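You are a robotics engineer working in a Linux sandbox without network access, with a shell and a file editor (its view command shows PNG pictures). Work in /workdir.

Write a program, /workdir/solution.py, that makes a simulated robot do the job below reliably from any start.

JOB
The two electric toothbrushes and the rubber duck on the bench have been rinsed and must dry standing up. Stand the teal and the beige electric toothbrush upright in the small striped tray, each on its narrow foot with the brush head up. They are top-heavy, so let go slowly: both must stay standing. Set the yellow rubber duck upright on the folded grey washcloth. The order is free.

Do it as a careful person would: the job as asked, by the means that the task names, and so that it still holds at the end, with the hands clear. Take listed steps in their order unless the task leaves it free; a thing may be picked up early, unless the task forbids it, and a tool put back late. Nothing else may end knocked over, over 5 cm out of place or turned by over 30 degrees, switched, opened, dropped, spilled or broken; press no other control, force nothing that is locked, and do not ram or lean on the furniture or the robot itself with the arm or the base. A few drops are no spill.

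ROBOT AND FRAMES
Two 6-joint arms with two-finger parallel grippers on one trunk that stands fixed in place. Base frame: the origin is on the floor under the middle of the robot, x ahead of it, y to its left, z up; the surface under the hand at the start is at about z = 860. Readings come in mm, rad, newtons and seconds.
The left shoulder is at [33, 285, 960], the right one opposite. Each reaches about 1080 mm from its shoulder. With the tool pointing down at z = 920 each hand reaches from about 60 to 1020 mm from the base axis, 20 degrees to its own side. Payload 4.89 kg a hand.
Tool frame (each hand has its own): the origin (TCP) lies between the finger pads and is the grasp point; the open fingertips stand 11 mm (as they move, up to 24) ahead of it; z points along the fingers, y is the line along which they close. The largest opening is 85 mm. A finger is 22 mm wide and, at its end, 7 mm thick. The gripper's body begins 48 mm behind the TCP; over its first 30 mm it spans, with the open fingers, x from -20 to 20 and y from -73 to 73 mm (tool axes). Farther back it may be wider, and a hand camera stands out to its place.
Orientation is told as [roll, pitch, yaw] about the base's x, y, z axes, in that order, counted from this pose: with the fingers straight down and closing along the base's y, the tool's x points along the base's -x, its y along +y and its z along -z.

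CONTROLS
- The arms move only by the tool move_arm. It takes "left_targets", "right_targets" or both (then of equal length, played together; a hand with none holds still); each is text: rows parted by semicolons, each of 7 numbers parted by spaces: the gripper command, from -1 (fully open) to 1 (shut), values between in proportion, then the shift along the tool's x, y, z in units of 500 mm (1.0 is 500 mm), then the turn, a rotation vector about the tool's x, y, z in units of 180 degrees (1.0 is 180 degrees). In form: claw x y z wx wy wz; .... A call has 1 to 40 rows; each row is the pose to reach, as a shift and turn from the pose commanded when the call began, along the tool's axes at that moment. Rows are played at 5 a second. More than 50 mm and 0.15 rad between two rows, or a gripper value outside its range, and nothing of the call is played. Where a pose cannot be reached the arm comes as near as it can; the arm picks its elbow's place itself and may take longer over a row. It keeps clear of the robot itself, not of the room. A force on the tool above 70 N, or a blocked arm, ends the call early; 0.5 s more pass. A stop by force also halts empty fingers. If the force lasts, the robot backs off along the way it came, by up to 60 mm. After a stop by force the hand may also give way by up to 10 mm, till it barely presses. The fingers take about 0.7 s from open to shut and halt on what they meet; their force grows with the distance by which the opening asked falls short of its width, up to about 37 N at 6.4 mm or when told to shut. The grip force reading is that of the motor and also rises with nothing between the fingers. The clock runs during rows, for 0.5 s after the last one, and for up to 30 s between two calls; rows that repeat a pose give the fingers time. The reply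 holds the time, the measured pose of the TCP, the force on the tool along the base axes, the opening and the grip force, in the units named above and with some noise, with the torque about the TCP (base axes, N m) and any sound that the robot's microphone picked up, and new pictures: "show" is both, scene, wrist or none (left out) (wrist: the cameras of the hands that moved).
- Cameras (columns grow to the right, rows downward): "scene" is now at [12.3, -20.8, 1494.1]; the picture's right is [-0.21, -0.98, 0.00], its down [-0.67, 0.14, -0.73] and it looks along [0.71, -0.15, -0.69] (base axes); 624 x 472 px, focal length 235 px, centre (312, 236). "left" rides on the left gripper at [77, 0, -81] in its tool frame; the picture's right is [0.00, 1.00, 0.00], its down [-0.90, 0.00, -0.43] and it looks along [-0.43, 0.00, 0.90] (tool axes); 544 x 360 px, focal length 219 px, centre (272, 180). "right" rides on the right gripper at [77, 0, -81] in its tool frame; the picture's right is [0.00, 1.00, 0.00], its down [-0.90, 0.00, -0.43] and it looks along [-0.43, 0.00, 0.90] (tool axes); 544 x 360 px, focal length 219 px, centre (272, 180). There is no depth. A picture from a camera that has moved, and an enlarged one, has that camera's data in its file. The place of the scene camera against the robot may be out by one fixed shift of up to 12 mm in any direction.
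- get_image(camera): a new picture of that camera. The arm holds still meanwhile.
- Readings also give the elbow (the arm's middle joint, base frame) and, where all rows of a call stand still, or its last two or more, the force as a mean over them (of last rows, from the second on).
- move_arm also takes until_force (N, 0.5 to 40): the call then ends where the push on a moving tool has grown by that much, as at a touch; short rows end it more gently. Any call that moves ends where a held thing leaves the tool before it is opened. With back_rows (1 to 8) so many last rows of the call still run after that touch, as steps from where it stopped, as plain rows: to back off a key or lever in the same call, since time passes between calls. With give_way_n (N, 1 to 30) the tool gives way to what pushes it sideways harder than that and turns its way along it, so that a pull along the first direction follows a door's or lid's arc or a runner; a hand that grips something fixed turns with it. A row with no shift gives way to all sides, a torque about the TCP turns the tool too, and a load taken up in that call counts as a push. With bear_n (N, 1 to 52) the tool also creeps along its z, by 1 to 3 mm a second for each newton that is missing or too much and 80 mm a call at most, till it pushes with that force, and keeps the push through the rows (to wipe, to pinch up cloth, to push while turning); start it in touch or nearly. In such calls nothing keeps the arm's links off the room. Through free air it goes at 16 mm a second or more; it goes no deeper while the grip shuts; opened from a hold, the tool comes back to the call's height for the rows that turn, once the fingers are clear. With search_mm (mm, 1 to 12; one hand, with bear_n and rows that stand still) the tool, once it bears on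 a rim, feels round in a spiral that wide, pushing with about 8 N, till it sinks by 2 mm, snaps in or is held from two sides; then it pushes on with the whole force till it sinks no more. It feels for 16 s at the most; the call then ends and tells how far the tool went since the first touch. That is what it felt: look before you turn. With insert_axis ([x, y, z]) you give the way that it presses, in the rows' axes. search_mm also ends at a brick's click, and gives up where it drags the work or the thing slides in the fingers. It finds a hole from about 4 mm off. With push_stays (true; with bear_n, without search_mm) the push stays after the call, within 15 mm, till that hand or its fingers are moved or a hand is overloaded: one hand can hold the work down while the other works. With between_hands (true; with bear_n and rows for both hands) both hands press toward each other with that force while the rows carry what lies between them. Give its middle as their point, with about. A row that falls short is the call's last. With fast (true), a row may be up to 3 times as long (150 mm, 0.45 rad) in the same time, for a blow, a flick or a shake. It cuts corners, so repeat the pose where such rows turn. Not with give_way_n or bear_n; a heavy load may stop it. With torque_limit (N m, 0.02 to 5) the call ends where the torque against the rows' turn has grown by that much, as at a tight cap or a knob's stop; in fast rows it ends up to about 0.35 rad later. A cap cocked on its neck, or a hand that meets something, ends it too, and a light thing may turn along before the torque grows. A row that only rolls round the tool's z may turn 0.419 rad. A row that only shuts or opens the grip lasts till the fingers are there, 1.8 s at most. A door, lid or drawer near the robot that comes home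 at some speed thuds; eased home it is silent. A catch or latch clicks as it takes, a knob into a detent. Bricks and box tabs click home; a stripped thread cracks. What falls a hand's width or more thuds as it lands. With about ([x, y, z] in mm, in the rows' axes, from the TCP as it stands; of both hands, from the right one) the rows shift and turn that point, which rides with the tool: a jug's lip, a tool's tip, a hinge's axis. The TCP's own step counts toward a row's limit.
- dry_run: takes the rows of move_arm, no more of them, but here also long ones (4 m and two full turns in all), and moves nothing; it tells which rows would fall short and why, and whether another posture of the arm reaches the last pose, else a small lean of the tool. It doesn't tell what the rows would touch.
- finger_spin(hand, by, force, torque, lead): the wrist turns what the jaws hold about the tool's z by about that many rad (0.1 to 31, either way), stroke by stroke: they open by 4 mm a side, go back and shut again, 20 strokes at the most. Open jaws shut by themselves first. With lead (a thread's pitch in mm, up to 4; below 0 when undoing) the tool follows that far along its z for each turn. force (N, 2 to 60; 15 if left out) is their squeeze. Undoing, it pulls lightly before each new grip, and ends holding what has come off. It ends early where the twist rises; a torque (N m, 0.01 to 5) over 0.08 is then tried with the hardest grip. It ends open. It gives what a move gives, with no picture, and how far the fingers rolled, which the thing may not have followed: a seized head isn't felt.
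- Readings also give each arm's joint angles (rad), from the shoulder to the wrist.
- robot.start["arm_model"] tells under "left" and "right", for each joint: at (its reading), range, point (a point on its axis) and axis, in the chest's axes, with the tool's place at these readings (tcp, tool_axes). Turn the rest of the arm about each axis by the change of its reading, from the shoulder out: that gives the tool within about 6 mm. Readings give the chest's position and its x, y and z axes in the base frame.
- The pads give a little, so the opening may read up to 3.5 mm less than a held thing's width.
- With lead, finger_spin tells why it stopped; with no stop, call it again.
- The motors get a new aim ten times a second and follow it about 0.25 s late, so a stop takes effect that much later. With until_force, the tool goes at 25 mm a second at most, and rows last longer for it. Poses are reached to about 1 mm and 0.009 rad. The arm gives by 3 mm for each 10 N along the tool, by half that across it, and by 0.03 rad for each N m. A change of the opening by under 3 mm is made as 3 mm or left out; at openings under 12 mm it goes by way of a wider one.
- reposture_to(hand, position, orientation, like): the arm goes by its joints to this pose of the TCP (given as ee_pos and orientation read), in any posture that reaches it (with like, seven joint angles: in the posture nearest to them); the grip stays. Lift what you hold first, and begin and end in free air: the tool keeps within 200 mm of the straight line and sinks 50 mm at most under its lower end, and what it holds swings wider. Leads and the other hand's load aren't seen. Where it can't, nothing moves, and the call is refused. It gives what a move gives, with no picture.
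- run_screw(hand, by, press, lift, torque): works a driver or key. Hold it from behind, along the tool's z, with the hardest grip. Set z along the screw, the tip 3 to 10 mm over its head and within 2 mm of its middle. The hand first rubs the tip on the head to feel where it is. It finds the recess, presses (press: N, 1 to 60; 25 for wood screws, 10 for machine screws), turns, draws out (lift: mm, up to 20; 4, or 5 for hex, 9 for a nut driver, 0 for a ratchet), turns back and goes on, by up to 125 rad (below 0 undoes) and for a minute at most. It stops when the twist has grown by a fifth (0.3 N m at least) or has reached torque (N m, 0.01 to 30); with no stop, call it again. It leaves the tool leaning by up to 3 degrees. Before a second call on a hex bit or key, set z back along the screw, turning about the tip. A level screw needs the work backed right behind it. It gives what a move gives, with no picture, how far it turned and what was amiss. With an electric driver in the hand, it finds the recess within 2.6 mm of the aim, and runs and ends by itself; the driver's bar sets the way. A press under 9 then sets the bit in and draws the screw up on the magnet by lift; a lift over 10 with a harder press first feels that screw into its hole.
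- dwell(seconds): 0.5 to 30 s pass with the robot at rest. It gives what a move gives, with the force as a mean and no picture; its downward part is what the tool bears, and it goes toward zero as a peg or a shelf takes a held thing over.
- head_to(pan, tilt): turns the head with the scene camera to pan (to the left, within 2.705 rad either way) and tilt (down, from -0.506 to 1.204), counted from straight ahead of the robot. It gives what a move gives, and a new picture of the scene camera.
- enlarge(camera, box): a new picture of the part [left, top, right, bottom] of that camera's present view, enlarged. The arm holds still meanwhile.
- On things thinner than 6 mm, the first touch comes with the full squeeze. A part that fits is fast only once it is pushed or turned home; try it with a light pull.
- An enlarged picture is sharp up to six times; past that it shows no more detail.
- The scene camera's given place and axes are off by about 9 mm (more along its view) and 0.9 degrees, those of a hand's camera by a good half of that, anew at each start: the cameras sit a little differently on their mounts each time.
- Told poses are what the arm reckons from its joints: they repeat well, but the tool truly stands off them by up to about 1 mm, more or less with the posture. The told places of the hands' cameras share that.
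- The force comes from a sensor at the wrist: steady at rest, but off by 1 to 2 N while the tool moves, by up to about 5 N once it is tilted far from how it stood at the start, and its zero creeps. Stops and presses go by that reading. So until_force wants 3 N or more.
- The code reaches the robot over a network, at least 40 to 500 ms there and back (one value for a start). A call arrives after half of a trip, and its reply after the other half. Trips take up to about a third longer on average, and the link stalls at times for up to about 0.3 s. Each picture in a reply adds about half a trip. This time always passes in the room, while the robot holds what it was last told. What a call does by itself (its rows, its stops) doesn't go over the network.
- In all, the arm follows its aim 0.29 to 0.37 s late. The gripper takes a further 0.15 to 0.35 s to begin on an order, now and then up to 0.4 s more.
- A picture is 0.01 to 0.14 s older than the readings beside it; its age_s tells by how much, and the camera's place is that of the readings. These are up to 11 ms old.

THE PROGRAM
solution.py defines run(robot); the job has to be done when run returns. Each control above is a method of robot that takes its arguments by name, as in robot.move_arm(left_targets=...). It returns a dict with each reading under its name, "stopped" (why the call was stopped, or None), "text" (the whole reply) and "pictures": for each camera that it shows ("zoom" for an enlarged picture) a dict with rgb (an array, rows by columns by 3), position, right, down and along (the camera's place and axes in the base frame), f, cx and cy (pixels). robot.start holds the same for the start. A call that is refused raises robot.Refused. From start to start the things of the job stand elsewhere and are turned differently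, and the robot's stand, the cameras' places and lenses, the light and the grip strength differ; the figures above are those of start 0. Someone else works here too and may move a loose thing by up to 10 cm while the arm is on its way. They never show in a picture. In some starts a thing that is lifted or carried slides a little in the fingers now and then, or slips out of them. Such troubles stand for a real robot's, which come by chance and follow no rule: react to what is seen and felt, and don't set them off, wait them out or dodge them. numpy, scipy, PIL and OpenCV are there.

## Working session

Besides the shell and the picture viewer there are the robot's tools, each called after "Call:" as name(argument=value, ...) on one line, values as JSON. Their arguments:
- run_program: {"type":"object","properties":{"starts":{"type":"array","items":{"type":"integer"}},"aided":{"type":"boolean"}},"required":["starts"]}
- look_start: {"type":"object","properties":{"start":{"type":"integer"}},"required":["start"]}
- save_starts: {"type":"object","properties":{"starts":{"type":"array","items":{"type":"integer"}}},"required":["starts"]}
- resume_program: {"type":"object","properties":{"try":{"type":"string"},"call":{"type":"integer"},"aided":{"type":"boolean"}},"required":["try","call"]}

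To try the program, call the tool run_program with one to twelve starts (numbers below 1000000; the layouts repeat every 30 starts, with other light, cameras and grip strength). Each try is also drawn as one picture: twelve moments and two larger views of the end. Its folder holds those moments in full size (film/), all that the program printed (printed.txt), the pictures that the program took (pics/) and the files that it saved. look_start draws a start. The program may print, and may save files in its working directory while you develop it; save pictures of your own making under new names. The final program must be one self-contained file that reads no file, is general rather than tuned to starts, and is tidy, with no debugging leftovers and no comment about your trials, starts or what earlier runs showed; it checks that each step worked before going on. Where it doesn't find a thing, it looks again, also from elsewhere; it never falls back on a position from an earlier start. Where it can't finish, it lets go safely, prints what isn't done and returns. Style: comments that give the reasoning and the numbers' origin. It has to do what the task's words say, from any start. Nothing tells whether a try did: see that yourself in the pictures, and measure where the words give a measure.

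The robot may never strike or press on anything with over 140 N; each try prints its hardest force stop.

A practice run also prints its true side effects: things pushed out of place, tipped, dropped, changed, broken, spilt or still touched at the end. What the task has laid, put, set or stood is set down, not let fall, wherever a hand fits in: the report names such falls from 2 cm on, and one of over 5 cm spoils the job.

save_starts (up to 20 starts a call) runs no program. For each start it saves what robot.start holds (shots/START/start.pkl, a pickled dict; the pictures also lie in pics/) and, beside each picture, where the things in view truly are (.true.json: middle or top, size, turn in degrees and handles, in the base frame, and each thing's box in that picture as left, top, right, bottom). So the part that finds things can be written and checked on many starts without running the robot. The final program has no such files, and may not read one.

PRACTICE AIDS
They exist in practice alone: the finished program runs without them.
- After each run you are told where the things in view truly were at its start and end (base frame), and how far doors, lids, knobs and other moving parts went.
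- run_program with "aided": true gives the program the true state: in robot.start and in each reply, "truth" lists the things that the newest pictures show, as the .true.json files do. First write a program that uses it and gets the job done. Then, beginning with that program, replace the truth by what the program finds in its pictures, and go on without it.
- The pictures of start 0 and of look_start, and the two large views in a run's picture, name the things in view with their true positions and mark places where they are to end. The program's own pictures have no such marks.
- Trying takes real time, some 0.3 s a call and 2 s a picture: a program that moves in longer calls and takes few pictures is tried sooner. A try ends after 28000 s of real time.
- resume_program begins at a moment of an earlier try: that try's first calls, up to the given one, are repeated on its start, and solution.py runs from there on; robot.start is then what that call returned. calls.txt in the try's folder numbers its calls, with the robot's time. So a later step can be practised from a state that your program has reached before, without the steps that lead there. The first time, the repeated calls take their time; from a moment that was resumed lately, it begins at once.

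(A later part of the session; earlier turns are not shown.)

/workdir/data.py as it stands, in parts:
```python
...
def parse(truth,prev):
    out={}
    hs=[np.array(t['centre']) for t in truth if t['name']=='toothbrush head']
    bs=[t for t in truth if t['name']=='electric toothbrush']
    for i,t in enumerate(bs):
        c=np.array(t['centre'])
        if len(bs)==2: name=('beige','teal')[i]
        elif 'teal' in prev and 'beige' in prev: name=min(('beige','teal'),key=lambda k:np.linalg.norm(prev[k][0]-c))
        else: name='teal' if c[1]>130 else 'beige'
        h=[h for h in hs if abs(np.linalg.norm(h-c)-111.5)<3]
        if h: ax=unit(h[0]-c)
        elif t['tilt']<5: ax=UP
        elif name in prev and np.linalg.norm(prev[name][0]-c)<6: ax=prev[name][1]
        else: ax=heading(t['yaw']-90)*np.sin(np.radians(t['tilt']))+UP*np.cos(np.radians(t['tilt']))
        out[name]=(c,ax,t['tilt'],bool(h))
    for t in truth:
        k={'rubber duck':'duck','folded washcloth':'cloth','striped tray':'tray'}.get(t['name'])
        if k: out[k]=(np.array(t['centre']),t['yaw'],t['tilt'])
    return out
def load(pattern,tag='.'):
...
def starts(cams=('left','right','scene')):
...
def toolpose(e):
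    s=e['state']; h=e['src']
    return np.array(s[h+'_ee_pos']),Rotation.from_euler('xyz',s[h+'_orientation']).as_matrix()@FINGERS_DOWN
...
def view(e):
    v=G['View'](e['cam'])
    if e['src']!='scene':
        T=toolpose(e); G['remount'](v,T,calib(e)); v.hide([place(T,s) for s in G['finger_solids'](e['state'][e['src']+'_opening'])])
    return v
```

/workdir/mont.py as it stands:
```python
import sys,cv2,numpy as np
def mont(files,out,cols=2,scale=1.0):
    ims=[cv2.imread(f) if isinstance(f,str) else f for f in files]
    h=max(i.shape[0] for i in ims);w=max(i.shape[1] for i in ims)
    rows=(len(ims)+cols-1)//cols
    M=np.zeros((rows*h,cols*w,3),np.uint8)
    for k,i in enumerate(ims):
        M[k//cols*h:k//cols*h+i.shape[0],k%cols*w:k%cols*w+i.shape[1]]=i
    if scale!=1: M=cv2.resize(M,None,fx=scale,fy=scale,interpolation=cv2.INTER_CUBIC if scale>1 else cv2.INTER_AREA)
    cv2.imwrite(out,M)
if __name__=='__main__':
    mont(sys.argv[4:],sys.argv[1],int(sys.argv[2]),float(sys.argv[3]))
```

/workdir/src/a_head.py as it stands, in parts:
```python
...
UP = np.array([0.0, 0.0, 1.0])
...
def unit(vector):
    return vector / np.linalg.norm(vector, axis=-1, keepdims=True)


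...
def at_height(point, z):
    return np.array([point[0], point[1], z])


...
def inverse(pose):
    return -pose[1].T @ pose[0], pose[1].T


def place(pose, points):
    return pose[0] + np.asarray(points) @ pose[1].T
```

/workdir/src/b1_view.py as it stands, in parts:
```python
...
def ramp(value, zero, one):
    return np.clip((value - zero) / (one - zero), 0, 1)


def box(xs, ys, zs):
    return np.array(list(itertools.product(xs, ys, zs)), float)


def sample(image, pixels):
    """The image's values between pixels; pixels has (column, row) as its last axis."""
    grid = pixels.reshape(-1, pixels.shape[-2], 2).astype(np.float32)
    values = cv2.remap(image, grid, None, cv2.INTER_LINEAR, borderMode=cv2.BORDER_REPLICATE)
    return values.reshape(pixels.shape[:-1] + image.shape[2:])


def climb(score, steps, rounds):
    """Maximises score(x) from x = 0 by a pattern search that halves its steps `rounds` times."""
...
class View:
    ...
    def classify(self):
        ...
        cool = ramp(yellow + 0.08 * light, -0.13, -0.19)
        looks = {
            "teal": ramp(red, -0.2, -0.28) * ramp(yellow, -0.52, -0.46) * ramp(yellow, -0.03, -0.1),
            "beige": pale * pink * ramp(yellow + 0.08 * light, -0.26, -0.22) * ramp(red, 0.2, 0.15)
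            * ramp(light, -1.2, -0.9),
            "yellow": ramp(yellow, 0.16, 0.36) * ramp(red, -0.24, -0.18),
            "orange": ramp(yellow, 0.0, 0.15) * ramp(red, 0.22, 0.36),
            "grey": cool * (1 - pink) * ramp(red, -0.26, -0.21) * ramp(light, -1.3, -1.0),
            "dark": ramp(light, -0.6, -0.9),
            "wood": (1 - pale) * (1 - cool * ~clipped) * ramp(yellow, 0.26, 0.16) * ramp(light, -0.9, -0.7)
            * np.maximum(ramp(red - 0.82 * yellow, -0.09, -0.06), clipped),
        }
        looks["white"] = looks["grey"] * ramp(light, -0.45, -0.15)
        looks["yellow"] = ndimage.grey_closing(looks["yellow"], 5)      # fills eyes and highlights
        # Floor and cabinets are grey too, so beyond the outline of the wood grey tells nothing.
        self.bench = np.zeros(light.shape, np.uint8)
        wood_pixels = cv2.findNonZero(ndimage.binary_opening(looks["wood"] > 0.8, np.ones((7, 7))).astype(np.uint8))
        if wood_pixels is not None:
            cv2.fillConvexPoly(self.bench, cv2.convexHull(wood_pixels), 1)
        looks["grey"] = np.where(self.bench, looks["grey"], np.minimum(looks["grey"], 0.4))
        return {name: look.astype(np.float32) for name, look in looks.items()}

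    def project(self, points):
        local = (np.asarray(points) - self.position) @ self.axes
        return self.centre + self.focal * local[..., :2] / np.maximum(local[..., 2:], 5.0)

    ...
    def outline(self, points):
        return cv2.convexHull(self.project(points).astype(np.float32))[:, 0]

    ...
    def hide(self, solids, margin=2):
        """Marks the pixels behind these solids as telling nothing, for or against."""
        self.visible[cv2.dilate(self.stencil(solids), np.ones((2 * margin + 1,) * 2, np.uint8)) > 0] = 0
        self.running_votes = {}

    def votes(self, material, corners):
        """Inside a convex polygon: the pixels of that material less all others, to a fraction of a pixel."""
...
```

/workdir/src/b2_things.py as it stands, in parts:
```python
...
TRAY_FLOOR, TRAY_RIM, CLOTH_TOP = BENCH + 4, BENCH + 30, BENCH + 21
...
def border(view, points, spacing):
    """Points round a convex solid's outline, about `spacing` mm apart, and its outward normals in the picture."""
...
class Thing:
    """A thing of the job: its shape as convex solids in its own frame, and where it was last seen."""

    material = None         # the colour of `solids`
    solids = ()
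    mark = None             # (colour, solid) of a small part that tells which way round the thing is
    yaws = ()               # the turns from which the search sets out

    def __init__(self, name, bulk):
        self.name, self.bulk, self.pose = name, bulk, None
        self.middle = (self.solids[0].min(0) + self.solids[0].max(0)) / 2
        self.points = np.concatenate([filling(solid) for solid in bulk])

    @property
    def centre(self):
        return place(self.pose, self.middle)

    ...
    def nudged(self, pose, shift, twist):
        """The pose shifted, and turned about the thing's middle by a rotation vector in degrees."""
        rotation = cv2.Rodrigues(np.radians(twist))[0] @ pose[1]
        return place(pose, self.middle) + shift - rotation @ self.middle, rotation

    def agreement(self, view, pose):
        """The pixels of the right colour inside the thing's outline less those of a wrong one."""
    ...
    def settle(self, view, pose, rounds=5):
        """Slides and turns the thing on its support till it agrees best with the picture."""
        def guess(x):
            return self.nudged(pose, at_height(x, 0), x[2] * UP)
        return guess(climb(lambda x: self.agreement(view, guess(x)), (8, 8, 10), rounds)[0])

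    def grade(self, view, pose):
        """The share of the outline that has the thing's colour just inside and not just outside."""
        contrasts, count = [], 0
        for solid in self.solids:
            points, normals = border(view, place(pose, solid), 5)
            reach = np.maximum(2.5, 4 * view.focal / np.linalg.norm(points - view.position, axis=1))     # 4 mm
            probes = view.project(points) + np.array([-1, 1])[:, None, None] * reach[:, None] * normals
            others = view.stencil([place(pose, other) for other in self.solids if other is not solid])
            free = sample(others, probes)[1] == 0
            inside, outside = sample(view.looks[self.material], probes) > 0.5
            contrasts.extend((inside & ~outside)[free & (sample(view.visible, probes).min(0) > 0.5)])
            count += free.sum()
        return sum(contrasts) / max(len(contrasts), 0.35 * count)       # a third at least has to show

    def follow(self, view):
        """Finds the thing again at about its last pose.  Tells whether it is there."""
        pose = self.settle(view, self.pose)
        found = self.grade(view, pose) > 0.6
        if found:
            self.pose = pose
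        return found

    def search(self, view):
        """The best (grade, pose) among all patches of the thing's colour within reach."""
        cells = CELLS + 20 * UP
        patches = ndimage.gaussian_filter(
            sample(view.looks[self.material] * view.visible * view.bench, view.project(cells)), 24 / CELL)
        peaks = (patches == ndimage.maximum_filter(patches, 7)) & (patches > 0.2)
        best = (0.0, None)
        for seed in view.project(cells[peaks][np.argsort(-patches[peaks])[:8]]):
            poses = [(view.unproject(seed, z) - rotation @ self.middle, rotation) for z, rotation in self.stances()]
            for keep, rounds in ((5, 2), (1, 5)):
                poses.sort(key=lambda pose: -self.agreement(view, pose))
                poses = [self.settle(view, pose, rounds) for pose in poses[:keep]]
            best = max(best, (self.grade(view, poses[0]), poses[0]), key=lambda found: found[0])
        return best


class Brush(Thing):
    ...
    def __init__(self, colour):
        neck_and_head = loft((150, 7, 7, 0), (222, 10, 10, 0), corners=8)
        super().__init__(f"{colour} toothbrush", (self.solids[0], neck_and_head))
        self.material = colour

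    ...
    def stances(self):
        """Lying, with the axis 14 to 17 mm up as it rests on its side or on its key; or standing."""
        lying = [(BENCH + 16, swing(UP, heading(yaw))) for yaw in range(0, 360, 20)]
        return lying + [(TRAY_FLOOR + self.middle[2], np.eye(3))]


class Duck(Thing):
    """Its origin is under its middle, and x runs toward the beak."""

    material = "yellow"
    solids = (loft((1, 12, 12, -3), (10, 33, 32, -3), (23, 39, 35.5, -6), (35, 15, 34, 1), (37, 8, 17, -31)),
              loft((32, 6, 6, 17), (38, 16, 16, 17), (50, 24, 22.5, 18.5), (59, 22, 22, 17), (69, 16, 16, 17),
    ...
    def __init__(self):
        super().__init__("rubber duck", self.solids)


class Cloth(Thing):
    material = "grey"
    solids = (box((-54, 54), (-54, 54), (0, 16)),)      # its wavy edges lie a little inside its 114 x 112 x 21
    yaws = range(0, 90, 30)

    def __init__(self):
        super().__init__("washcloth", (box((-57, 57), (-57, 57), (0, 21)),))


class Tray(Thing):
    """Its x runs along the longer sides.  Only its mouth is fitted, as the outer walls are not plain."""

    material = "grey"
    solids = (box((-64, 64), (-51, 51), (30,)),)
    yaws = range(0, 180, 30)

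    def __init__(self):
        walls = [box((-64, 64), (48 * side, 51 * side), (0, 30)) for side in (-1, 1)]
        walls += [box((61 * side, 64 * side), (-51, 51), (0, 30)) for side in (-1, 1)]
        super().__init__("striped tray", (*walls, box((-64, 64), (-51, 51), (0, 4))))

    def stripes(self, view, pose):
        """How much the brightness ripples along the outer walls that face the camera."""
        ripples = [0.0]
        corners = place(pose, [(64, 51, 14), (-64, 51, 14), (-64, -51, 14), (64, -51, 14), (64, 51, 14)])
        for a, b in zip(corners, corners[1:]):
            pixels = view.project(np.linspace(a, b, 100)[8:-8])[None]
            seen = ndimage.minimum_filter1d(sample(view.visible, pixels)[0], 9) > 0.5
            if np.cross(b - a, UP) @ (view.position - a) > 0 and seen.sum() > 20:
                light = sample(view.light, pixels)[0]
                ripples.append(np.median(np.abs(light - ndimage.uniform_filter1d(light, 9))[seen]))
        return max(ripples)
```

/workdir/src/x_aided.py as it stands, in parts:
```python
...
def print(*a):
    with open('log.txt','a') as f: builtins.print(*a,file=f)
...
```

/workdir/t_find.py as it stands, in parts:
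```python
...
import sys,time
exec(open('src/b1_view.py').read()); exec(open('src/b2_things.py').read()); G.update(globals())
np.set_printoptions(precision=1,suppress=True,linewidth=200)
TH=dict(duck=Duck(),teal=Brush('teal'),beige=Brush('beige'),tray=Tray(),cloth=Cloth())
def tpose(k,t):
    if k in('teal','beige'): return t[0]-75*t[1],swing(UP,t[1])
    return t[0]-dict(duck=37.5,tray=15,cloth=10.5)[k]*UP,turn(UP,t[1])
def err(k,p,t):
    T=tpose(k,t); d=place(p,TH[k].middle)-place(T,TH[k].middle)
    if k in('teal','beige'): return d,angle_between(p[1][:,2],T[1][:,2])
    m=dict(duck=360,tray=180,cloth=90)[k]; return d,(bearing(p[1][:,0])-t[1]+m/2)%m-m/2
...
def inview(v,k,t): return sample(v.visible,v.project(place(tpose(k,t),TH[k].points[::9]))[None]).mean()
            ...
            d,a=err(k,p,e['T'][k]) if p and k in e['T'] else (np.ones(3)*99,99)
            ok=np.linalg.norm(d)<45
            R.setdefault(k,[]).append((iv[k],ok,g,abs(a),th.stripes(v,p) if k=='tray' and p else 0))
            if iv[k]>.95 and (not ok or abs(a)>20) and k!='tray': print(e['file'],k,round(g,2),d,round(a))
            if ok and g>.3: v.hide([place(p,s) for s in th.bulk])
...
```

View /workdir/v/a.png

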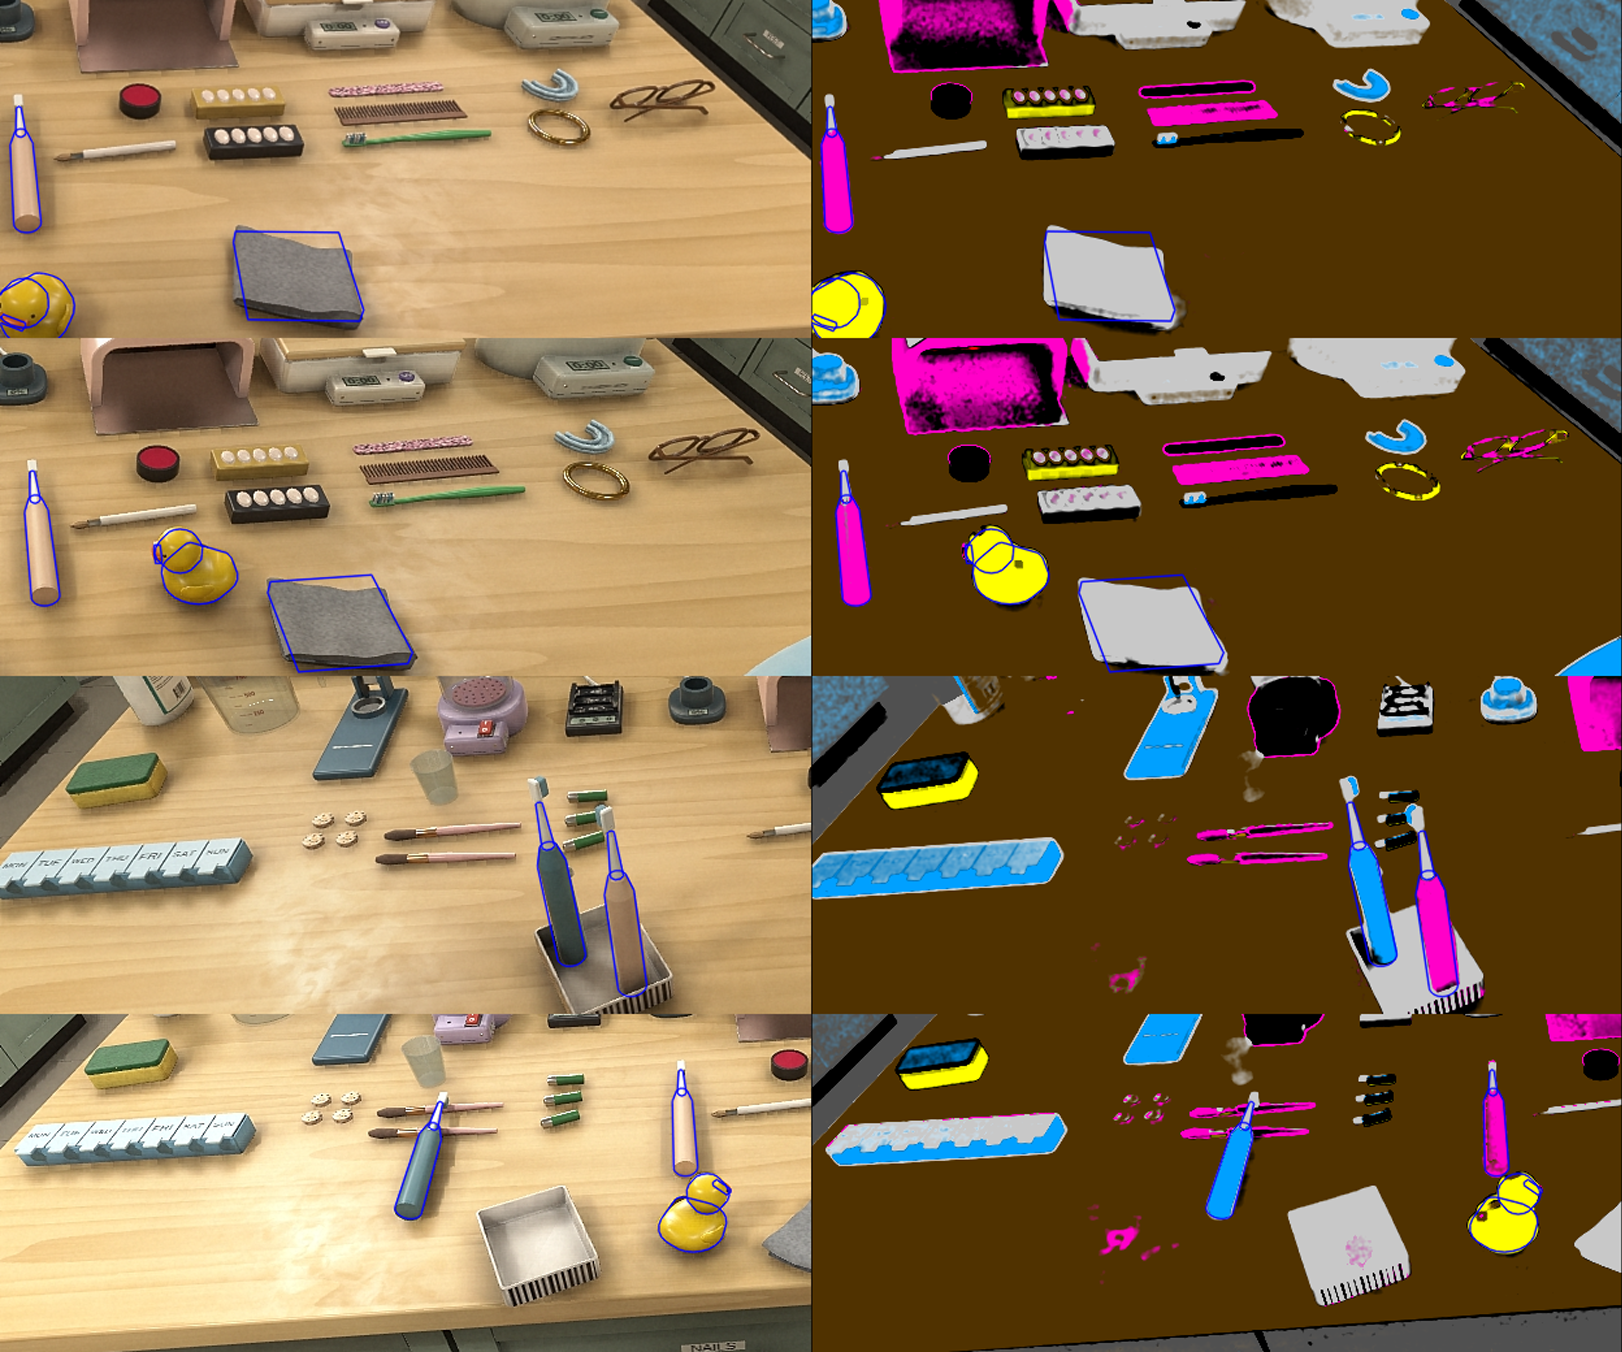

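```bash
cd /workdir; grep -n "tray" data.py src/x_aided.py | head -4; cat > t1.py <<'EOF'
from t_find import *
from collections import Counter
print(Counter(t['name'] for e in load('runs/00[67]*','survey|hover') for t in e['truth']))
E=[e for e in itertools.chain(load('runs/00[67]*','duck_hover|duck_low|duck_done|beige_hover'),starts(('right',))) if 'cloth' in e['T']]
D=[]
for e in E:
    v=view(e)
    if 'duck' in e['T']: v.hide([place(tpose('duck',e['T']['duck']),s) for s in Duck.solids])
    if inview(v,'cloth',e['T']['cloth'])>.4: P=tpose('cloth',e['T']['cloth']); D.append((v,P,(np.linalg.norm(v.position-P[0])/v.focal)**2))
p0=np.array([54,54,16,-54,54,16,-54,-54,16,54,-54,16.])
def model(p): p=p.reshape(4,3); return np.concatenate([p,p*[1,1,0]])
total=lambda x:sum(w*v.votes('grey',v.outline(place(P,model(p0+x)))) for v,P,w in D)
print(len(D),total(0*p0)); x,s=climb(total,np.full(12,4.),3); print((p0+x).reshape(4,3),s)
EOF
python3 t1.py
```

```text
data.py:19:        k={'rubber duck':'duck','folded washcloth':'cloth','striped tray':'tray'}.get(t['name'])
src/x_aided.py:31:        k={'rubber duck':'duck','folded washcloth':'cloth','striped tray':'tray'}.get(t['name'])
src/x_aided.py:105:                d=min(np.linalg.norm((n+[s,0,0]-W[k][0])[:2]) for s in(-75,0,75) for k in('tray','cloth'))
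src/x_aided.py:120:            t,yaw,_=W['tray']; S=[at_height(t,864)+turn(UP,yaw)@[34*i,20*j,0] for i in(-1,1) for j in(-1,1)]
Counter({'electric toothbrush': 176, 'rechargeable battery': 145, 'toothbrush head': 89, 'trinket tray': 88, 'rubber duck': 88, 'folded washcloth': 88, 'press-on nail stand': 83, 'striped tray': 52, 'gel brush': 43, 'nails drawer': 43, 'gel polish pot': 43, 'fizzy tablet': 33, 'makeup brush': 25, 'toothbrush': 13, 'dosing cup': 11, 'comb': 5, 'nail lamp key': 3, 'emery board': 2, 'toothbrush power key': 2})
56 557462.278379133
[[ 52.  42.  16.]
 [-62.  50.  20.]
 [-55. -50.  17.]
 [ 60. -51.  27.]] 639454.2114742199
```

```bash
cd /workdir; python3 - <<'EOF'
from data import *
from collections import Counter
print(Counter((e['run'][-9:],e['src']=='scene',t['name'],tuple(np.round(t['size']))) for e in load('runs/007_start[13]*','survey|hover') for t in e['truth'] if 'tray' in t['name']))
EOF
sed -i "s/'striped tray':'tray'/'striped tray':'tray','trinket tray':'tray'/" data.py
```

```text
Counter({('7_start10', False, 'trinket tray', (np.float64(122.0), np.float64(96.0))): 6, ('7_start10', False, 'striped tray', (np.float64(128.0), np.float64(102.0), np.float64(30.0))): 6, ('7_start16', False, 'trinket tray', (np.float64(122.0), np.float64(96.0))): 4, ('7_start16', False, 'striped tray', (np.float64(128.0), np.float64(102.0), np.float64(30.0))): 4, ('07_start3', False, 'trinket tray', (np.float64(122.0), np.float64(96.0))): 3, ('07_start3', False, 'striped tray', (np.float64(128.0), np.float64(102.0), np.float64(30.0))): 3, ('7_start10', True, 'trinket tray', (np.float64(122.0), np.float64(96.0))): 2, ('7_start16', True, 'trinket tray', (np.float64(122.0), np.float64(96.0))): 2, ('07_start3', True, 'trinket tray', (np.float64(122.0), np.float64(96.0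))): 2})
```

```bash
cd /workdir; python3 - <<'EOF'
s=open('data.py').read()
s=s.replace("if k: out[k]=(np.array(t['centre']),t['yaw'],t['tilt'])","""if t['name']=='trinket tray': out.setdefault(k,(at_height(t.get('centre') or t['top'],875),t['yaw'],0))
        elif k: out[k]=(np.array(t['centre']),t['yaw'],t['tilt'])""")
open('data.py','w').write(s)
s=open('src/b2_things.py').read()
s=s.replace('''    yaws = ()               # the turns from which the search sets out
''','''    yaws = ()               # the turns from which the search sets out
    slack = 4.0             # how far the true outline may lie from that of `solids`
''')
s=s.replace("np.maximum(2.5, 4 * view.focal / np.linalg.norm(points - view.position, axis=1))     # 4 mm","np.maximum(2.5, self.slack * view.focal / np.linalg.norm(points - view.position, axis=1))")
s=s.replace('''            for keep, rounds in ((5, 2), (1, 5)):
                poses.sort(key=lambda pose: -self.agreement(view, pose))
                poses = [self.settle(view, pose, rounds) for pose in poses[:keep]]
            best = max(best, (self.grade(view, poses[0]), poses[0]), key=lambda found: found[0])
''','''            for rounds, keep in ((1, 4), (5, 1)):
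                poses = sorted((self.settle(view, pose, rounds) for pose in poses),
                               key=lambda pose: -self.agreement(view, pose))[:keep]
            rating = self.grade(view, poses[0]) * self.likeness(view, poses[0])
            best = max(best, (rating, poses[0]), key=lambda found: found[0])
''')
s=s.replace('''    def follow(self, view):''','''    def likeness(self, view, pose):
        """0 to 1, from what tells it from other things of its colour and size."""
        return 1.0

    def follow(self, view):''')
s=s.replace('''        return lying + [(TRAY_FLOOR + self.middle[2], np.eye(3))]
''','''        return lying + [(TRAY_FLOOR + self.middle[2], np.eye(3))]

    def likeness(self, view, pose):
        """Unlike the brown comb, a brush goes on in a neck."""
        neck = view.project(place(pose, np.outer(np.arange(156, 216, 3), UP)))[None]
        bare = sample(view.looks["wood"] * view.visible, neck).mean()
        return 1 - 0.6 * ramp(bare, 0.3, 0.8)
''')
s=s.replace('''    solids = (box((-54, 54), (-54, 54), (0, 16)),)      # its wavy edges lie a little inside its 114 x 112 x 21
    yaws = range(0, 90, 30)
''','''    # It is folded a little askew, and its edges are wavy.
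    solids = (np.array([(x, y, z) for x, y in ((53, 45), (-60, 52), (-53, -45), (60, -52)) for z in (0.0, 19.0)]),)
    yaws = range(0, 180, 30)
    slack = 9.0
''').replace('''(box((-57, 57), (-57, 57), (0, 21)),))''','self.solids)')
s=s.replace("    yaws = range(0, 180, 30)\n\n    def __init__(self):\n        walls","    yaws = range(0, 180, 30)\n    slack = 6.0\n\n    def __init__(self):\n        walls")
open('src/b2_things.py','w').write(s)
EOF
sed -i "s/ and k!='tray'//; s/norm(d)<45/norm(d)<50/" t_find.py; python3 t_find.py 'runs/00[67]*' 'survey|final|lost'
```

```text
runs/006_start1/pics/080_zoom.png tray 0.85 [-10.9  16.1   0. ] -89
runs/006_start1/pics/111_zoom.png teal 0.93 [100.3  35.8 -63. ] 90
runs/006_start6/pics/078_zoom.png tray 0.9 [-16.2  16.2   0. ] -90
runs/006_start6/pics/099_zoom.png tray 0.88 [-16.2  16.6   0. ] -90
runs/006_start6/pics/101_zoom.png tray 0.87 [-16.2  16.2   0. ] -90
runs/007_start10/pics/118_zoom.png teal 0.87 [117.2  45.8 -63. ] 90
runs/007_start10/pics/118_zoom.png beige 0.79 [102.7  26.1 -63. ] 90
runs/007_start10/pics/118_zoom.png tray 0.58 [-18.6   5.3   0. ] 89
runs/007_start16/pics/096_zoom.png teal 0.88 [109.7  10.8 -63. ] 90
runs/007_start16/pics/096_zoom.png tray 0.68 [  2.1 -21.    0. ] 86
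runs/007_start16/pics/097_zoom.png duck 0.81 [ 41.5 -40.1 -21.5] 1
runs/007_start21/pics/109_zoom.png teal 0.85 [153.1  30.  -63. ] 90
runs/007_start21/pics/110_zoom.png duck 0.74 [ 35.5 -28.2 -21.5] 2
runs/007_start25/pics/096_zoom.png teal 0.85 [117.3  44.9 -63. ] 90
runs/007_start3/pics/078_zoom.png beige 0.92 [ 76.7  -1.1 -63. ] 90
runs/007_start8/pics/005_zoom.png beige 0.59 [ 44.9 -24.5  -1. ] 2
runs/007_start8/pics/005_zoom.png tray 0.9 [  -5.2 -341.8    0. ] -65
runs/007_start8/pics/097_zoom.png teal 0.87 [136.   16.5 -63. ] 90
runs/007_start8/pics/098_zoom.png duck 0.7 [ 48.6 -31.5 -21.5] 6
0.8823517059025011
duck 40 grades [0.82 0.85 0.86 0.88 0.9 ] ang [5.12 5.25 5.75 6.5  9.5 ] false [0.2  0.2  0.7  0.74 0.81]
teal 32 grades [0.6  0.85 0.91 0.92 0.92] ang [2.1  2.1  2.36 2.36 2.74] false [0.85 0.87 0.87 0.88 0.93]
beige 54 grades [0.79 0.8  0.8  0.8  0.81] ang [2.1  2.1  2.1  3.67 3.67] false [0.59 0.63 0.79 0.91 0.92]
tray 37 grades [0.44 0.51 0.57 0.58 0.6 ] ang [88.88 89.   90.   90.   90.  ] false [0.87 0.87 0.88 0.89 0.9 ]
[0.   0.   0.   0.   0.   0.   0.01 0.01] [0.01 0.01 0.01 0.01 0.01 0.01 0.01 0.02]
cloth 38 grades [0.52 0.73 0.76 0.93 0.95] ang [4.   4.25 4.25 4.25 7.38] false [0.47 0.62 0.62 0.62 0.67]
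```

```bash
cd /workdir; python3 - <<'EOF'
s=open('src/b1_view.py').read()
s=s.replace('''            "dark": ramp(light, -0.6, -0.9),
''','')
s=s.replace('''        looks["grey"] = np.where(self.bench, looks["grey"], np.minimum(looks["grey"], 0.4))
''','''        for name in ("grey", "drab"):
            looks[name] = np.where(self.bench, looks[name], np.minimum(looks[name], 0.4))
''')
s=s.replace('''        # Floor and cabinets are grey too''','''        # The tray's outer walls are dark brown and off-white, and tinted by the wood beside them.
        looks["drab"] = (1 - looks["wood"]) * (1 - looks["yellow"]) * (1 - looks["teal"])
        # Floor and cabinets are grey too''')
open('src/b1_view.py','w').write(s)
s=open('src/b2_things.py').read()
s=s.replace('''    """Its x runs along the longer sides.  Only its mouth is fitted, as the outer walls are not plain."""

    material = "grey"
    solids = (box((-64, 64), (-51, 51), (30,)),)
''','''    """Its origin is under its middle, and x runs along the longer sides."""

    material = "drab"
    solids = (box((-64, 64), (-51, 51), (0, 30)),)
    mark = ("grey", box((-64, 64), (-51, 51), (30,)))
''')
s=s.replace('''    def stripes(self, view, pose):
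        """How much the brightness ripples along the outer walls that face the camera."""''','''    def likeness(self, view, pose):
        """Stripes make the light ripple by 30 % along the outer walls; the cloth's folds, by 3 %."""''')
s=s.replace("        return max(ripples)\n","        self.last=max(ripples)\n        return ramp(max(ripples), 0.05, 0.12)\n")
open('src/b2_things.py','w').write(s)
EOF
sed -i "s/th.stripes(v,p) if/(th.likeness(v,p),th.last)[1] if/" t_find.py; python3 t_find.py 'runs/00[67]*' 'survey|final|lost' | grep -v "teal\|beige\|duck"
cat > t_hand.py <<'EOF'
from t_find import *
rng=np.random.default_rng(0); R={}
for e in itertools.chain(load(sys.argv[1],sys.argv[2]),starts(('left','right'))):
    if e['src']=='scene': continue
    for k in TH:
        if k not in e['T'] or (k in('teal','beige') and not re.search('start|'+k+'_(hover|low)',e['tag'])) or (k=='duck' and not re.search('start|duck',e['tag'])): continue
        if k not in sys.argv[3]: continue
        v=view(e)
        for j in ('teal','beige','duck'):
            if j!=k and j in e['W']: v.hide([place(tpose(j,e['W'][j]),s) for s in TH[j].bulk],4)
        if inview(v,k,e['T'][k])<.4: continue
        T=tpose(k,e['T'][k]); p=TH[k].settle(v,TH[k].nudged(T,at_height(rng.normal(size=2)*8,0),UP*rng.normal()*6))
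        d,a=err(k,p,e['T'][k]); R.setdefault((k,re.sub('teal|beige','b',e['tag'])),[]).append((np.linalg.norm(d),abs(a),TH[k].grade(v,p),TH[k].likeness(v,p),e['file']))
for k,r in sorted(R.items()):
    f=[x[4] for x in r]; r=np.array([x[:4] for x in r]); print(k,len(r),'pos',np.percentile(r[:,0],[50,90,100]),'ang',np.percentile(r[:,1],[50,90,100]),'grade %.2f %.2f like %.2f %.2f'%(r[:,2].min(),np.median(r[:,2]),r[:,3].min(),np.median(r[:,3])),f[r[:,0].argmax()])
EOF
python3 t_hand.py 'runs/00[67]*' 'hover|_low|stage|_over$|_back|duck_done|duck_lift' tray,cloth,duck,teal,beige
```

```text
runs/007_start8/pics/097_zoom.png tray 0.0 [99. 99. 99.] 99
1.120942981619584
tray 37 grades [0.78 0.79 0.88 0.88 0.89] ang [1.25 1.38 1.38 1.5  1.62] false [0. 0. 0. 0. 0.]
[0.22 0.23 0.23 0.25 0.25 0.26 0.26 0.26] [0. 0. 0. 0. 0. 0. 0. 0.]
cloth 38 grades [0.52 0.73 0.76 0.93 0.95] ang [4.   4.25 4.25 4.25 7.38] false [0.37 0.38 0.38 0.4  0.67]
('beige', 'b_hover') 28 pos [1.2 2.3 3.2] ang [0.3 0.5 0.6] grade 0.93 1.00 like 1.00 1.00 runs/007_start6/pics/064_right.png
('beige', 'b_low') 22 pos [0.8 1.5 1.7] ang [0.2 1.  1.1] grade 0.97 1.00 like 1.00 1.00 runs/007_start6/pics/070_right.png
('beige', 'start') 41 pos [3.8 6.9 9.8] ang [0.6 1.1 1.4] grade 0.92 0.99 like 1.00 1.00 shots/6/pics/000_left.png
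('cloth', 'b_back') 7 pos [23.3 29.4 31.2] ang [ 4.3  8.  12.1] grade 0.85 0.90 like 1.00 1.00 runs/007_start6/pics/113_left.png
('cloth', 'b_hover') 8 pos [4.6 6.1 7.4] ang [1.  1.2 1.2] grade 0.72 0.93 like 1.00 1.00 runs/007_start10/pics/069_right.png
('cloth', 'b_low') 2 pos [7.3 8.4 8.7] ang [0.8 0.9 0.9] grade 0.55 0.63 like 1.00 1.00 runs/007_start8/pics/050_right.png
('cloth', 'b_over') 6 pos [22.9 30.9 31.5] ang [ 1.   8.  13.4] grade 0.79 0.95 like 1.00 1.00 runs/007_start25/pics/084_left.png
('cloth', 'b_stage') 6 pos [22.6 30.8 31. ] ang [ 3.5 10.2 13.7] grade 0.90 0.93 like 1.00 1.00 runs/007_start10/pics/104_left.png
('cloth', 'duck_done') 1 pos [3.4 3.4 3.4] ang [0.9 0.9 0.9] grade 1.00 1.00 like 1.00 1.00 runs/006_start1/pics/025_right.png
('cloth', 'duck_hover') 8 pos [6.6 8.3 9. ] ang [0.4 1.7 1.9] grade 0.89 0.97 like 1.00 1.00 runs/006_start2/pics/009_right.png
('cloth', 'duck_low') 1 pos [6.5 6.5 6.5] ang [1.7 1.7 1.7] grade 0.84 0.84 like 1.00 1.00 runs/006_start6/pics/014_right.png
('cloth', 'duck_over') 3 pos [6.1 7.4 7.7] ang [1.2 1.9 2. ] grade 0.98 0.98 like 1.00 1.00 runs/007_start25/pics/017_right.png
('cloth', 'start') 33 pos [ 4.   9.5 16.5] ang [0.7 1.4 2.6] grade 0.87 0.99 like 1.00 1.00 shots/6/pics/000_left.png
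('duck', 'duck_done') 9 pos [0.9 1.9 2.1] ang [0.1 1.1 1.3] grade 0.94 1.00 like 1.00 1.00 runs/007_start16/pics/042_right.png
('duck', 'duck_hover') 15 pos [1.2 2.  2.4] ang [0.3 1.5 1.7] grade 0.90 0.98 like 1.00 1.00 runs/006_start6/pics/011_right.png
('duck', 'duck_lift') 10 pos [0.8 2.  2.5] ang [ 0.9 10.  59.5] grade 0.76 0.92 like 1.00 1.00 runs/007_start16/pics/033_right.png
('duck', 'duck_low') 13 pos [1.1 1.4 1.5] ang [ 0.9  4.  44.3] grade 0.72 0.96 like 1.00 1.00 runs/007_start16/pics/012_right.png
('duck', 'duck_over') 9 pos [0.9 1.4 2.1] ang [ 1.   6.5 11.3] grade 0.81 0.94 like 1.00 1.00 runs/007_start16/pics/036_right.png
('duck', 'start') 54 pos [2.  4.8 8. ] ang [ 1.8  3.7 11. ] grade 0.83 0.98 like 1.00 1.00 shots/27/pics/000_left.png
('teal', 'b_hover') 11 pos [0.5 1.4 1.7] ang [0.2 0.2 0.4] grade 1.00 1.00 like 1.00 1.00 runs/007_start25/pics/072_left.png
('teal', 'b_low') 11 pos [0.6 1.3 1.4] ang [0.2 0.9 1.2] grade 1.00 1.00 like 1.00 1.00 runs/007_start6/pics/095_left.png
('teal', 'start') 39 pos [ 5.   8.8 15.6] ang [0.4 1.3 4.6] grade 0.68 0.92 like 1.00 1.00 shots/9/pics/000_right.png
('tray', 'b_back') 19 pos [3.9 6.3 7.8] ang [1.4 3.1 6.9] grade 0.58 0.88 like 1.00 1.00 runs/007_start6/pics/113_left.png
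('tray', 'b_hover') 29 pos [2.6 4.6 6.3] ang [0.6 1.2 3.1] grade 0.23 0.84 like 0.00 1.00 runs/007_start10/pics/049_right.png
('tray', 'b_low') 15 pos [ 2.7 12.6 59.2] ang [ 1.2  5.3 89.1] grade 0.19 0.60 like 1.00 1.00 runs/007_start8/pics/050_right.png
('tray', 'b_over') 19 pos [ 4.1  5.9 11.6] ang [0.5 1.4 1.8] grade 0.62 0.82 like 0.00 1.00 runs/006_start1/pics/065_right.png
('tray', 'b_stage') 19 pos [3.9 5.9 9.8] ang [1.5 3.3 4.2] grade 0.37 0.84 like 1.00 1.00 runs/007_start6/pics/101_left.png
('tray', 'duck_done') 1 pos [21.9 21.9 21.9] ang [2.8 2.8 2.8] grade 0.43 0.43 like 0.27 0.27 runs/007_start25/pics/023_right.png
('tray', 'duck_hover') 7 pos [3.2 4.  4.6] ang [0.6 1.1 1.3] grade 0.67 0.75 like 1.00 1.00 runs/006_start6/pics/011_right.png
('tray', 'duck_lift') 3 pos [4.  7.7 8.7] ang [1.1 4.4 5.2] grade 0.53 0.90 like 1.00 1.00 runs/006_start1/pics/015_right.png
('tray', 'duck_low') 1 pos [6.7 6.7 6.7] ang [0.8 0.8 0.8] grade 0.45 0.45 like 1.00 1.00 runs/006_start1/pics/011_right.png
('tray', 'start') 54 pos [2.9 5.5 6.8] ang [0.4 0.9 2.3] grade 0.55 0.94 like 0.00 0.63 shots/4/pics/000_right.png
```

```bash
cd /workdir; python3 - <<'EOF'
s=open('src/b2_things.py').read()
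s=s.replace('''    def grade(self, view, pose):''','''    def snap(self, view, pose, doubt):
        """Draws the outline onto the sharp edges near it, which are truer than the colours' limits.

        `doubt` tells how far the pose may be out: mm along x, y, z and degrees about them.
        """
        x = np.zeros(6)
        offsets = np.linspace(-1, 1, 61)
        for reach in (7.0, 4.0, 2.5):
            current = self.nudged(pose, *np.split(x * doubt, 2))
            points, normals = border(view, place(current, self.solids[0]), 2.5)
            span = np.maximum(3.0, reach * view.focal / np.linalg.norm(points - view.position, axis=1))
            probes = view.project(points)[:, None] + (span[:, None] * offsets)[..., None] * normals[:, None]
            sharpness = np.linalg.norm(ndimage.gaussian_filter1d(sample(view.rgb, probes), 2, 1, order=1), axis=2)
            look = sample(view.looks[self.edge_material or self.material], probes)
            leaving = -ndimage.gaussian_filter1d(look, 8, 1, order=1)       # where the thing's colour ends
            best = (sharpness * leaving.clip(0)).argmax(1)
            good = ((sample(view.visible, probes).min(1) > 0.5) & (np.abs(offsets[best]) < 0.9)
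                    & (leaving[np.arange(len(best)), best] > 0.02))
            if good.sum() < 25:
                break
            edges, normals, own = probes[good, best[good]], normals[good], place(inverse(current), points[good])

            def misses(x):
                pixels = view.project(place(self.nudged(pose, *np.split(x * doubt, 2)), own))
                return np.append(np.sum((pixels - edges) * normals, 1), x)
            x = optimize.least_squares(misses, x, loss="soft_l1" if reach > 3 else "cauchy", f_scale=0.7).x
        return self.nudged(pose, *np.split(x * doubt, 2))

    def grade(self, view, pose):''')
s=s.replace("    solids = ()\n","    edge_material = None\n    solids = ()\n")
open('src/b2_things.py','w').write(s)
EOF
cat > t_snap.py <<'EOF'
from t_find import *
rng=np.random.default_rng(0); R={}
def add(k,*v): R.setdefault(k,[]).append(v)
for e in load(sys.argv[1],'teal|beige'):
    if e['src']=='scene': continue
    k,tag=e['tag'].split('_')
    if tag in('overzoom','over','touch','stage','lift','hover','low','back') and k in e['T'] and (e['T'][k][3] or tag in('hover','low','back')) :
        v=view(e); th=TH[k]; T=tpose(k,e['T'][k]); tool=toolpose(e)
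        p=th.nudged(T,tool[1]@(rng.normal(size=3)*[3,.5,3]),tool[1]@(rng.normal(size=3)*[1,5,1]))
        p=th.snap(v,p,np.array([10,10,10,10,10,10.]))
        d=place(p,th.middle)-place(T,th.middle); y=tool[1][:,1]; ax=T[1][:,2]; n=np.cross(y,ax)
        add(tag,d@ax,d@y,d@n,np.degrees(p[1][:,2]@y),np.degrees(p[1][:,2]@n),th.grade(v,p))
    if tag in('stage','over','overzoom','hover') and 'tray' in e['T']:
        v=view(e); th=TH['tray']
        for j in ('teal','beige','duck'): v.hide([place(tpose(j,e['W'][j]),s) for s in TH[j].bulk],4)
        if inview(v,'tray',e['T']['tray'])<.4: continue
        T=tpose('tray',e['T']['tray']); p=th.settle(v,th.nudged(T,at_height(rng.normal(size=2)*8,0),UP*rng.normal()*6))
        for th.edge_material in('grey','drab'):
            q=th.snap(v,p,np.array([10,10,0,0,0,10.])); d,a=err('tray',q,e['T']['tray']); h=unit(at_height(toolpose(e)[1][:,2],0)+[1e-3,0,0]); add('tray_'+tag+th.edge_material,d@h,d@np.cross(UP,h),a,th.grade(v,q))
for k,r in sorted(R.items()):
    r=np.array(r); print(k,len(r),'mean',r.mean(0),'sd',r.std(0),'max',np.abs(r).max(0),'ming %.2f'%r[:,-1].min())
EOF
python3 t_snap.py 'runs/00[67]*'
```

```text
back 19 mean [-0.6 -0.3  2.8  0.1  1.3  0.8] sd [1.2 0.9 6.8 0.4 4.1 0.1] max [ 2.5  2.1 15.3  0.6 10.1  1. ] ming 0.66
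hover 39 mean [ 0.5  0.  -2.6 -0.1  1.   1. ] sd [1.5 0.6 4.7 0.8 1.3 0. ] max [3.3 1.6 9.7 5.  4.7 1. ] ming 0.97
lift 31 mean [ 0.2 -0.  -0.3 -0.1 -0.8  1. ] sd [2.9 0.6 1.3 0.3 1.2 0. ] max [13.7  2.   3.1  0.6  3.2  1. ] ming 0.78
low 33 mean [ 0.5 -0.   0.5 -0.1  0.6  1. ] sd [2.8 0.5 3.5 0.8 1.  0. ] max [12.1  1.4  6.8  4.6  2.8  1. ] ming 0.90
over 19 mean [-1.2 -0.4  1.  -0.1 -0.1  1. ] sd [1.7 0.9 3.1 0.4 1.1 0. ] max [4.6 1.6 7.  0.9 2.9 1. ] ming 0.94
overzoom 19 mean [-0.5 -0.1 -0.7  0.  -0.6  0.9] sd [2.7 0.8 2.5 0.4 2.6 0.1] max [8.9 1.6 6.6 0.7 9.6 1. ] ming 0.66
stage 19 mean [-0.9 -0.3  1.6  0.1  1.3  1. ] sd [1.8 0.7 1.7 0.4 2.  0. ] max [4.4 1.5 4.6 0.9 4.9 1. ] ming 0.87
touch 19 mean [ 3.1 -0.4 -0.7 -0.3  1.2  0.6] sd [6.  1.  5.6 1.2 6.2 0.1] max [20.3  2.9 13.   5.1 23.   1. ] ming 0.47
tray_hoverdrab 29 mean [-0.7 -0.5  0.3  0.8] sd [2.3 1.8 1.6 0.2] max [6.8 4.8 7.2 1. ] ming 0.27
tray_hovergrey 29 mean [ 0.1  0.  -0.1  0.7] sd [2.6 2.6 1.2 0.2] max [8.4 6.5 3.7 1. ] ming 0.36
tray_overdrab 19 mean [-0.6  0.4  0.5  0.9] sd [3.  1.7 1.3 0.1] max [5.7 4.2 3.7 1. ] ming 0.57
tray_overgrey 19 mean [-1.   1.1  0.1  0.8] sd [3.  1.7 1.2 0.1] max [5.9 5.  3.1 1. ] ming 0.55
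tray_overzoomdrab 8 mean [ 0.3  2.6 -1.3  0.7] sd [8.2 4.6 3.7 0.2] max [21.  13.2 10.5  0.9] ming 0.46
tray_overzoomgrey 8 mean [-0.6  2.5 -0.9  0.7] sd [6.6 3.6 3.6 0.2] max [15.5 10.5  9.5  0.9] ming 0.46
tray_stagedrab 19 mean [-1.3 -0.9  0.8  0.8] sd [3.4 2.5 1.9 0.2] max [8.9 6.4 7.7 1. ] ming 0.50
tray_stagegrey 19 mean [ 0.7 -1.1  0.3  0.8] sd [3.  1.8 1.6 0.2] max [7.  4.7 3.8 1. ] ming 0.45
```

```bash
cd /workdir; sed -i 's/            def misses(x):/            self.dbg=edges\n\n            def misses(x):/' src/b2_things.py; cat > t1.py <<'EOF'
from t_find import *
ims=[]
for e in load('runs/00[67]*',sys.argv[1]):
    k,tag=e['tag'].split('_')
    v=view(e); th=TH[k]; T=tpose(k,e['T'][k]); tool=toolpose(e)
    p=th.snap(v,T,np.array([10,10,10,10,10,10.]))
    d=place(p,th.middle)-place(T,th.middle); y=tool[1][:,1]; ax=T[1][:,2]; n=np.cross(y,ax)
    r=np.array([d@ax,d@y,d@n,np.degrees(p[1][:,2]@y),np.degrees(p[1][:,2]@n)])
    Z=float(sys.argv[2])
    im=cv2.resize(v.rgb[:,:,::-1].astype(np.uint8),None,fx=Z,fy=Z,interpolation=cv2.INTER_CUBIC)
    for q in (th.dbg+.5)*Z-.5: cv2.circle(im,tuple(np.round(q).astype(int)),1,(0,0,255),-1)
    im=im[:,int(272*Z-130):int(272*Z+130)][-720:][:600].copy(); cv2.putText(im,str(r),(0,15),0,.45,(255,0,0),1)
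    ims.append((abs(r[4])+abs(r[2])/2,im))
ims.sort(key=lambda x:-x[0]); print(np.array([i[0] for i in ims])); mont([i[1] for i in ims[:7]],'v/a.png',7,1)
EOF
python3 t1.py overzoom 1.6
```

```text
[4.9 4.6 4.4 3.6 3.1 2.8 2.5 2.5 2.3 2.1 1.9 1.9 1.8 1.8 1.4 1.  0.5 0.4 0.4]
```

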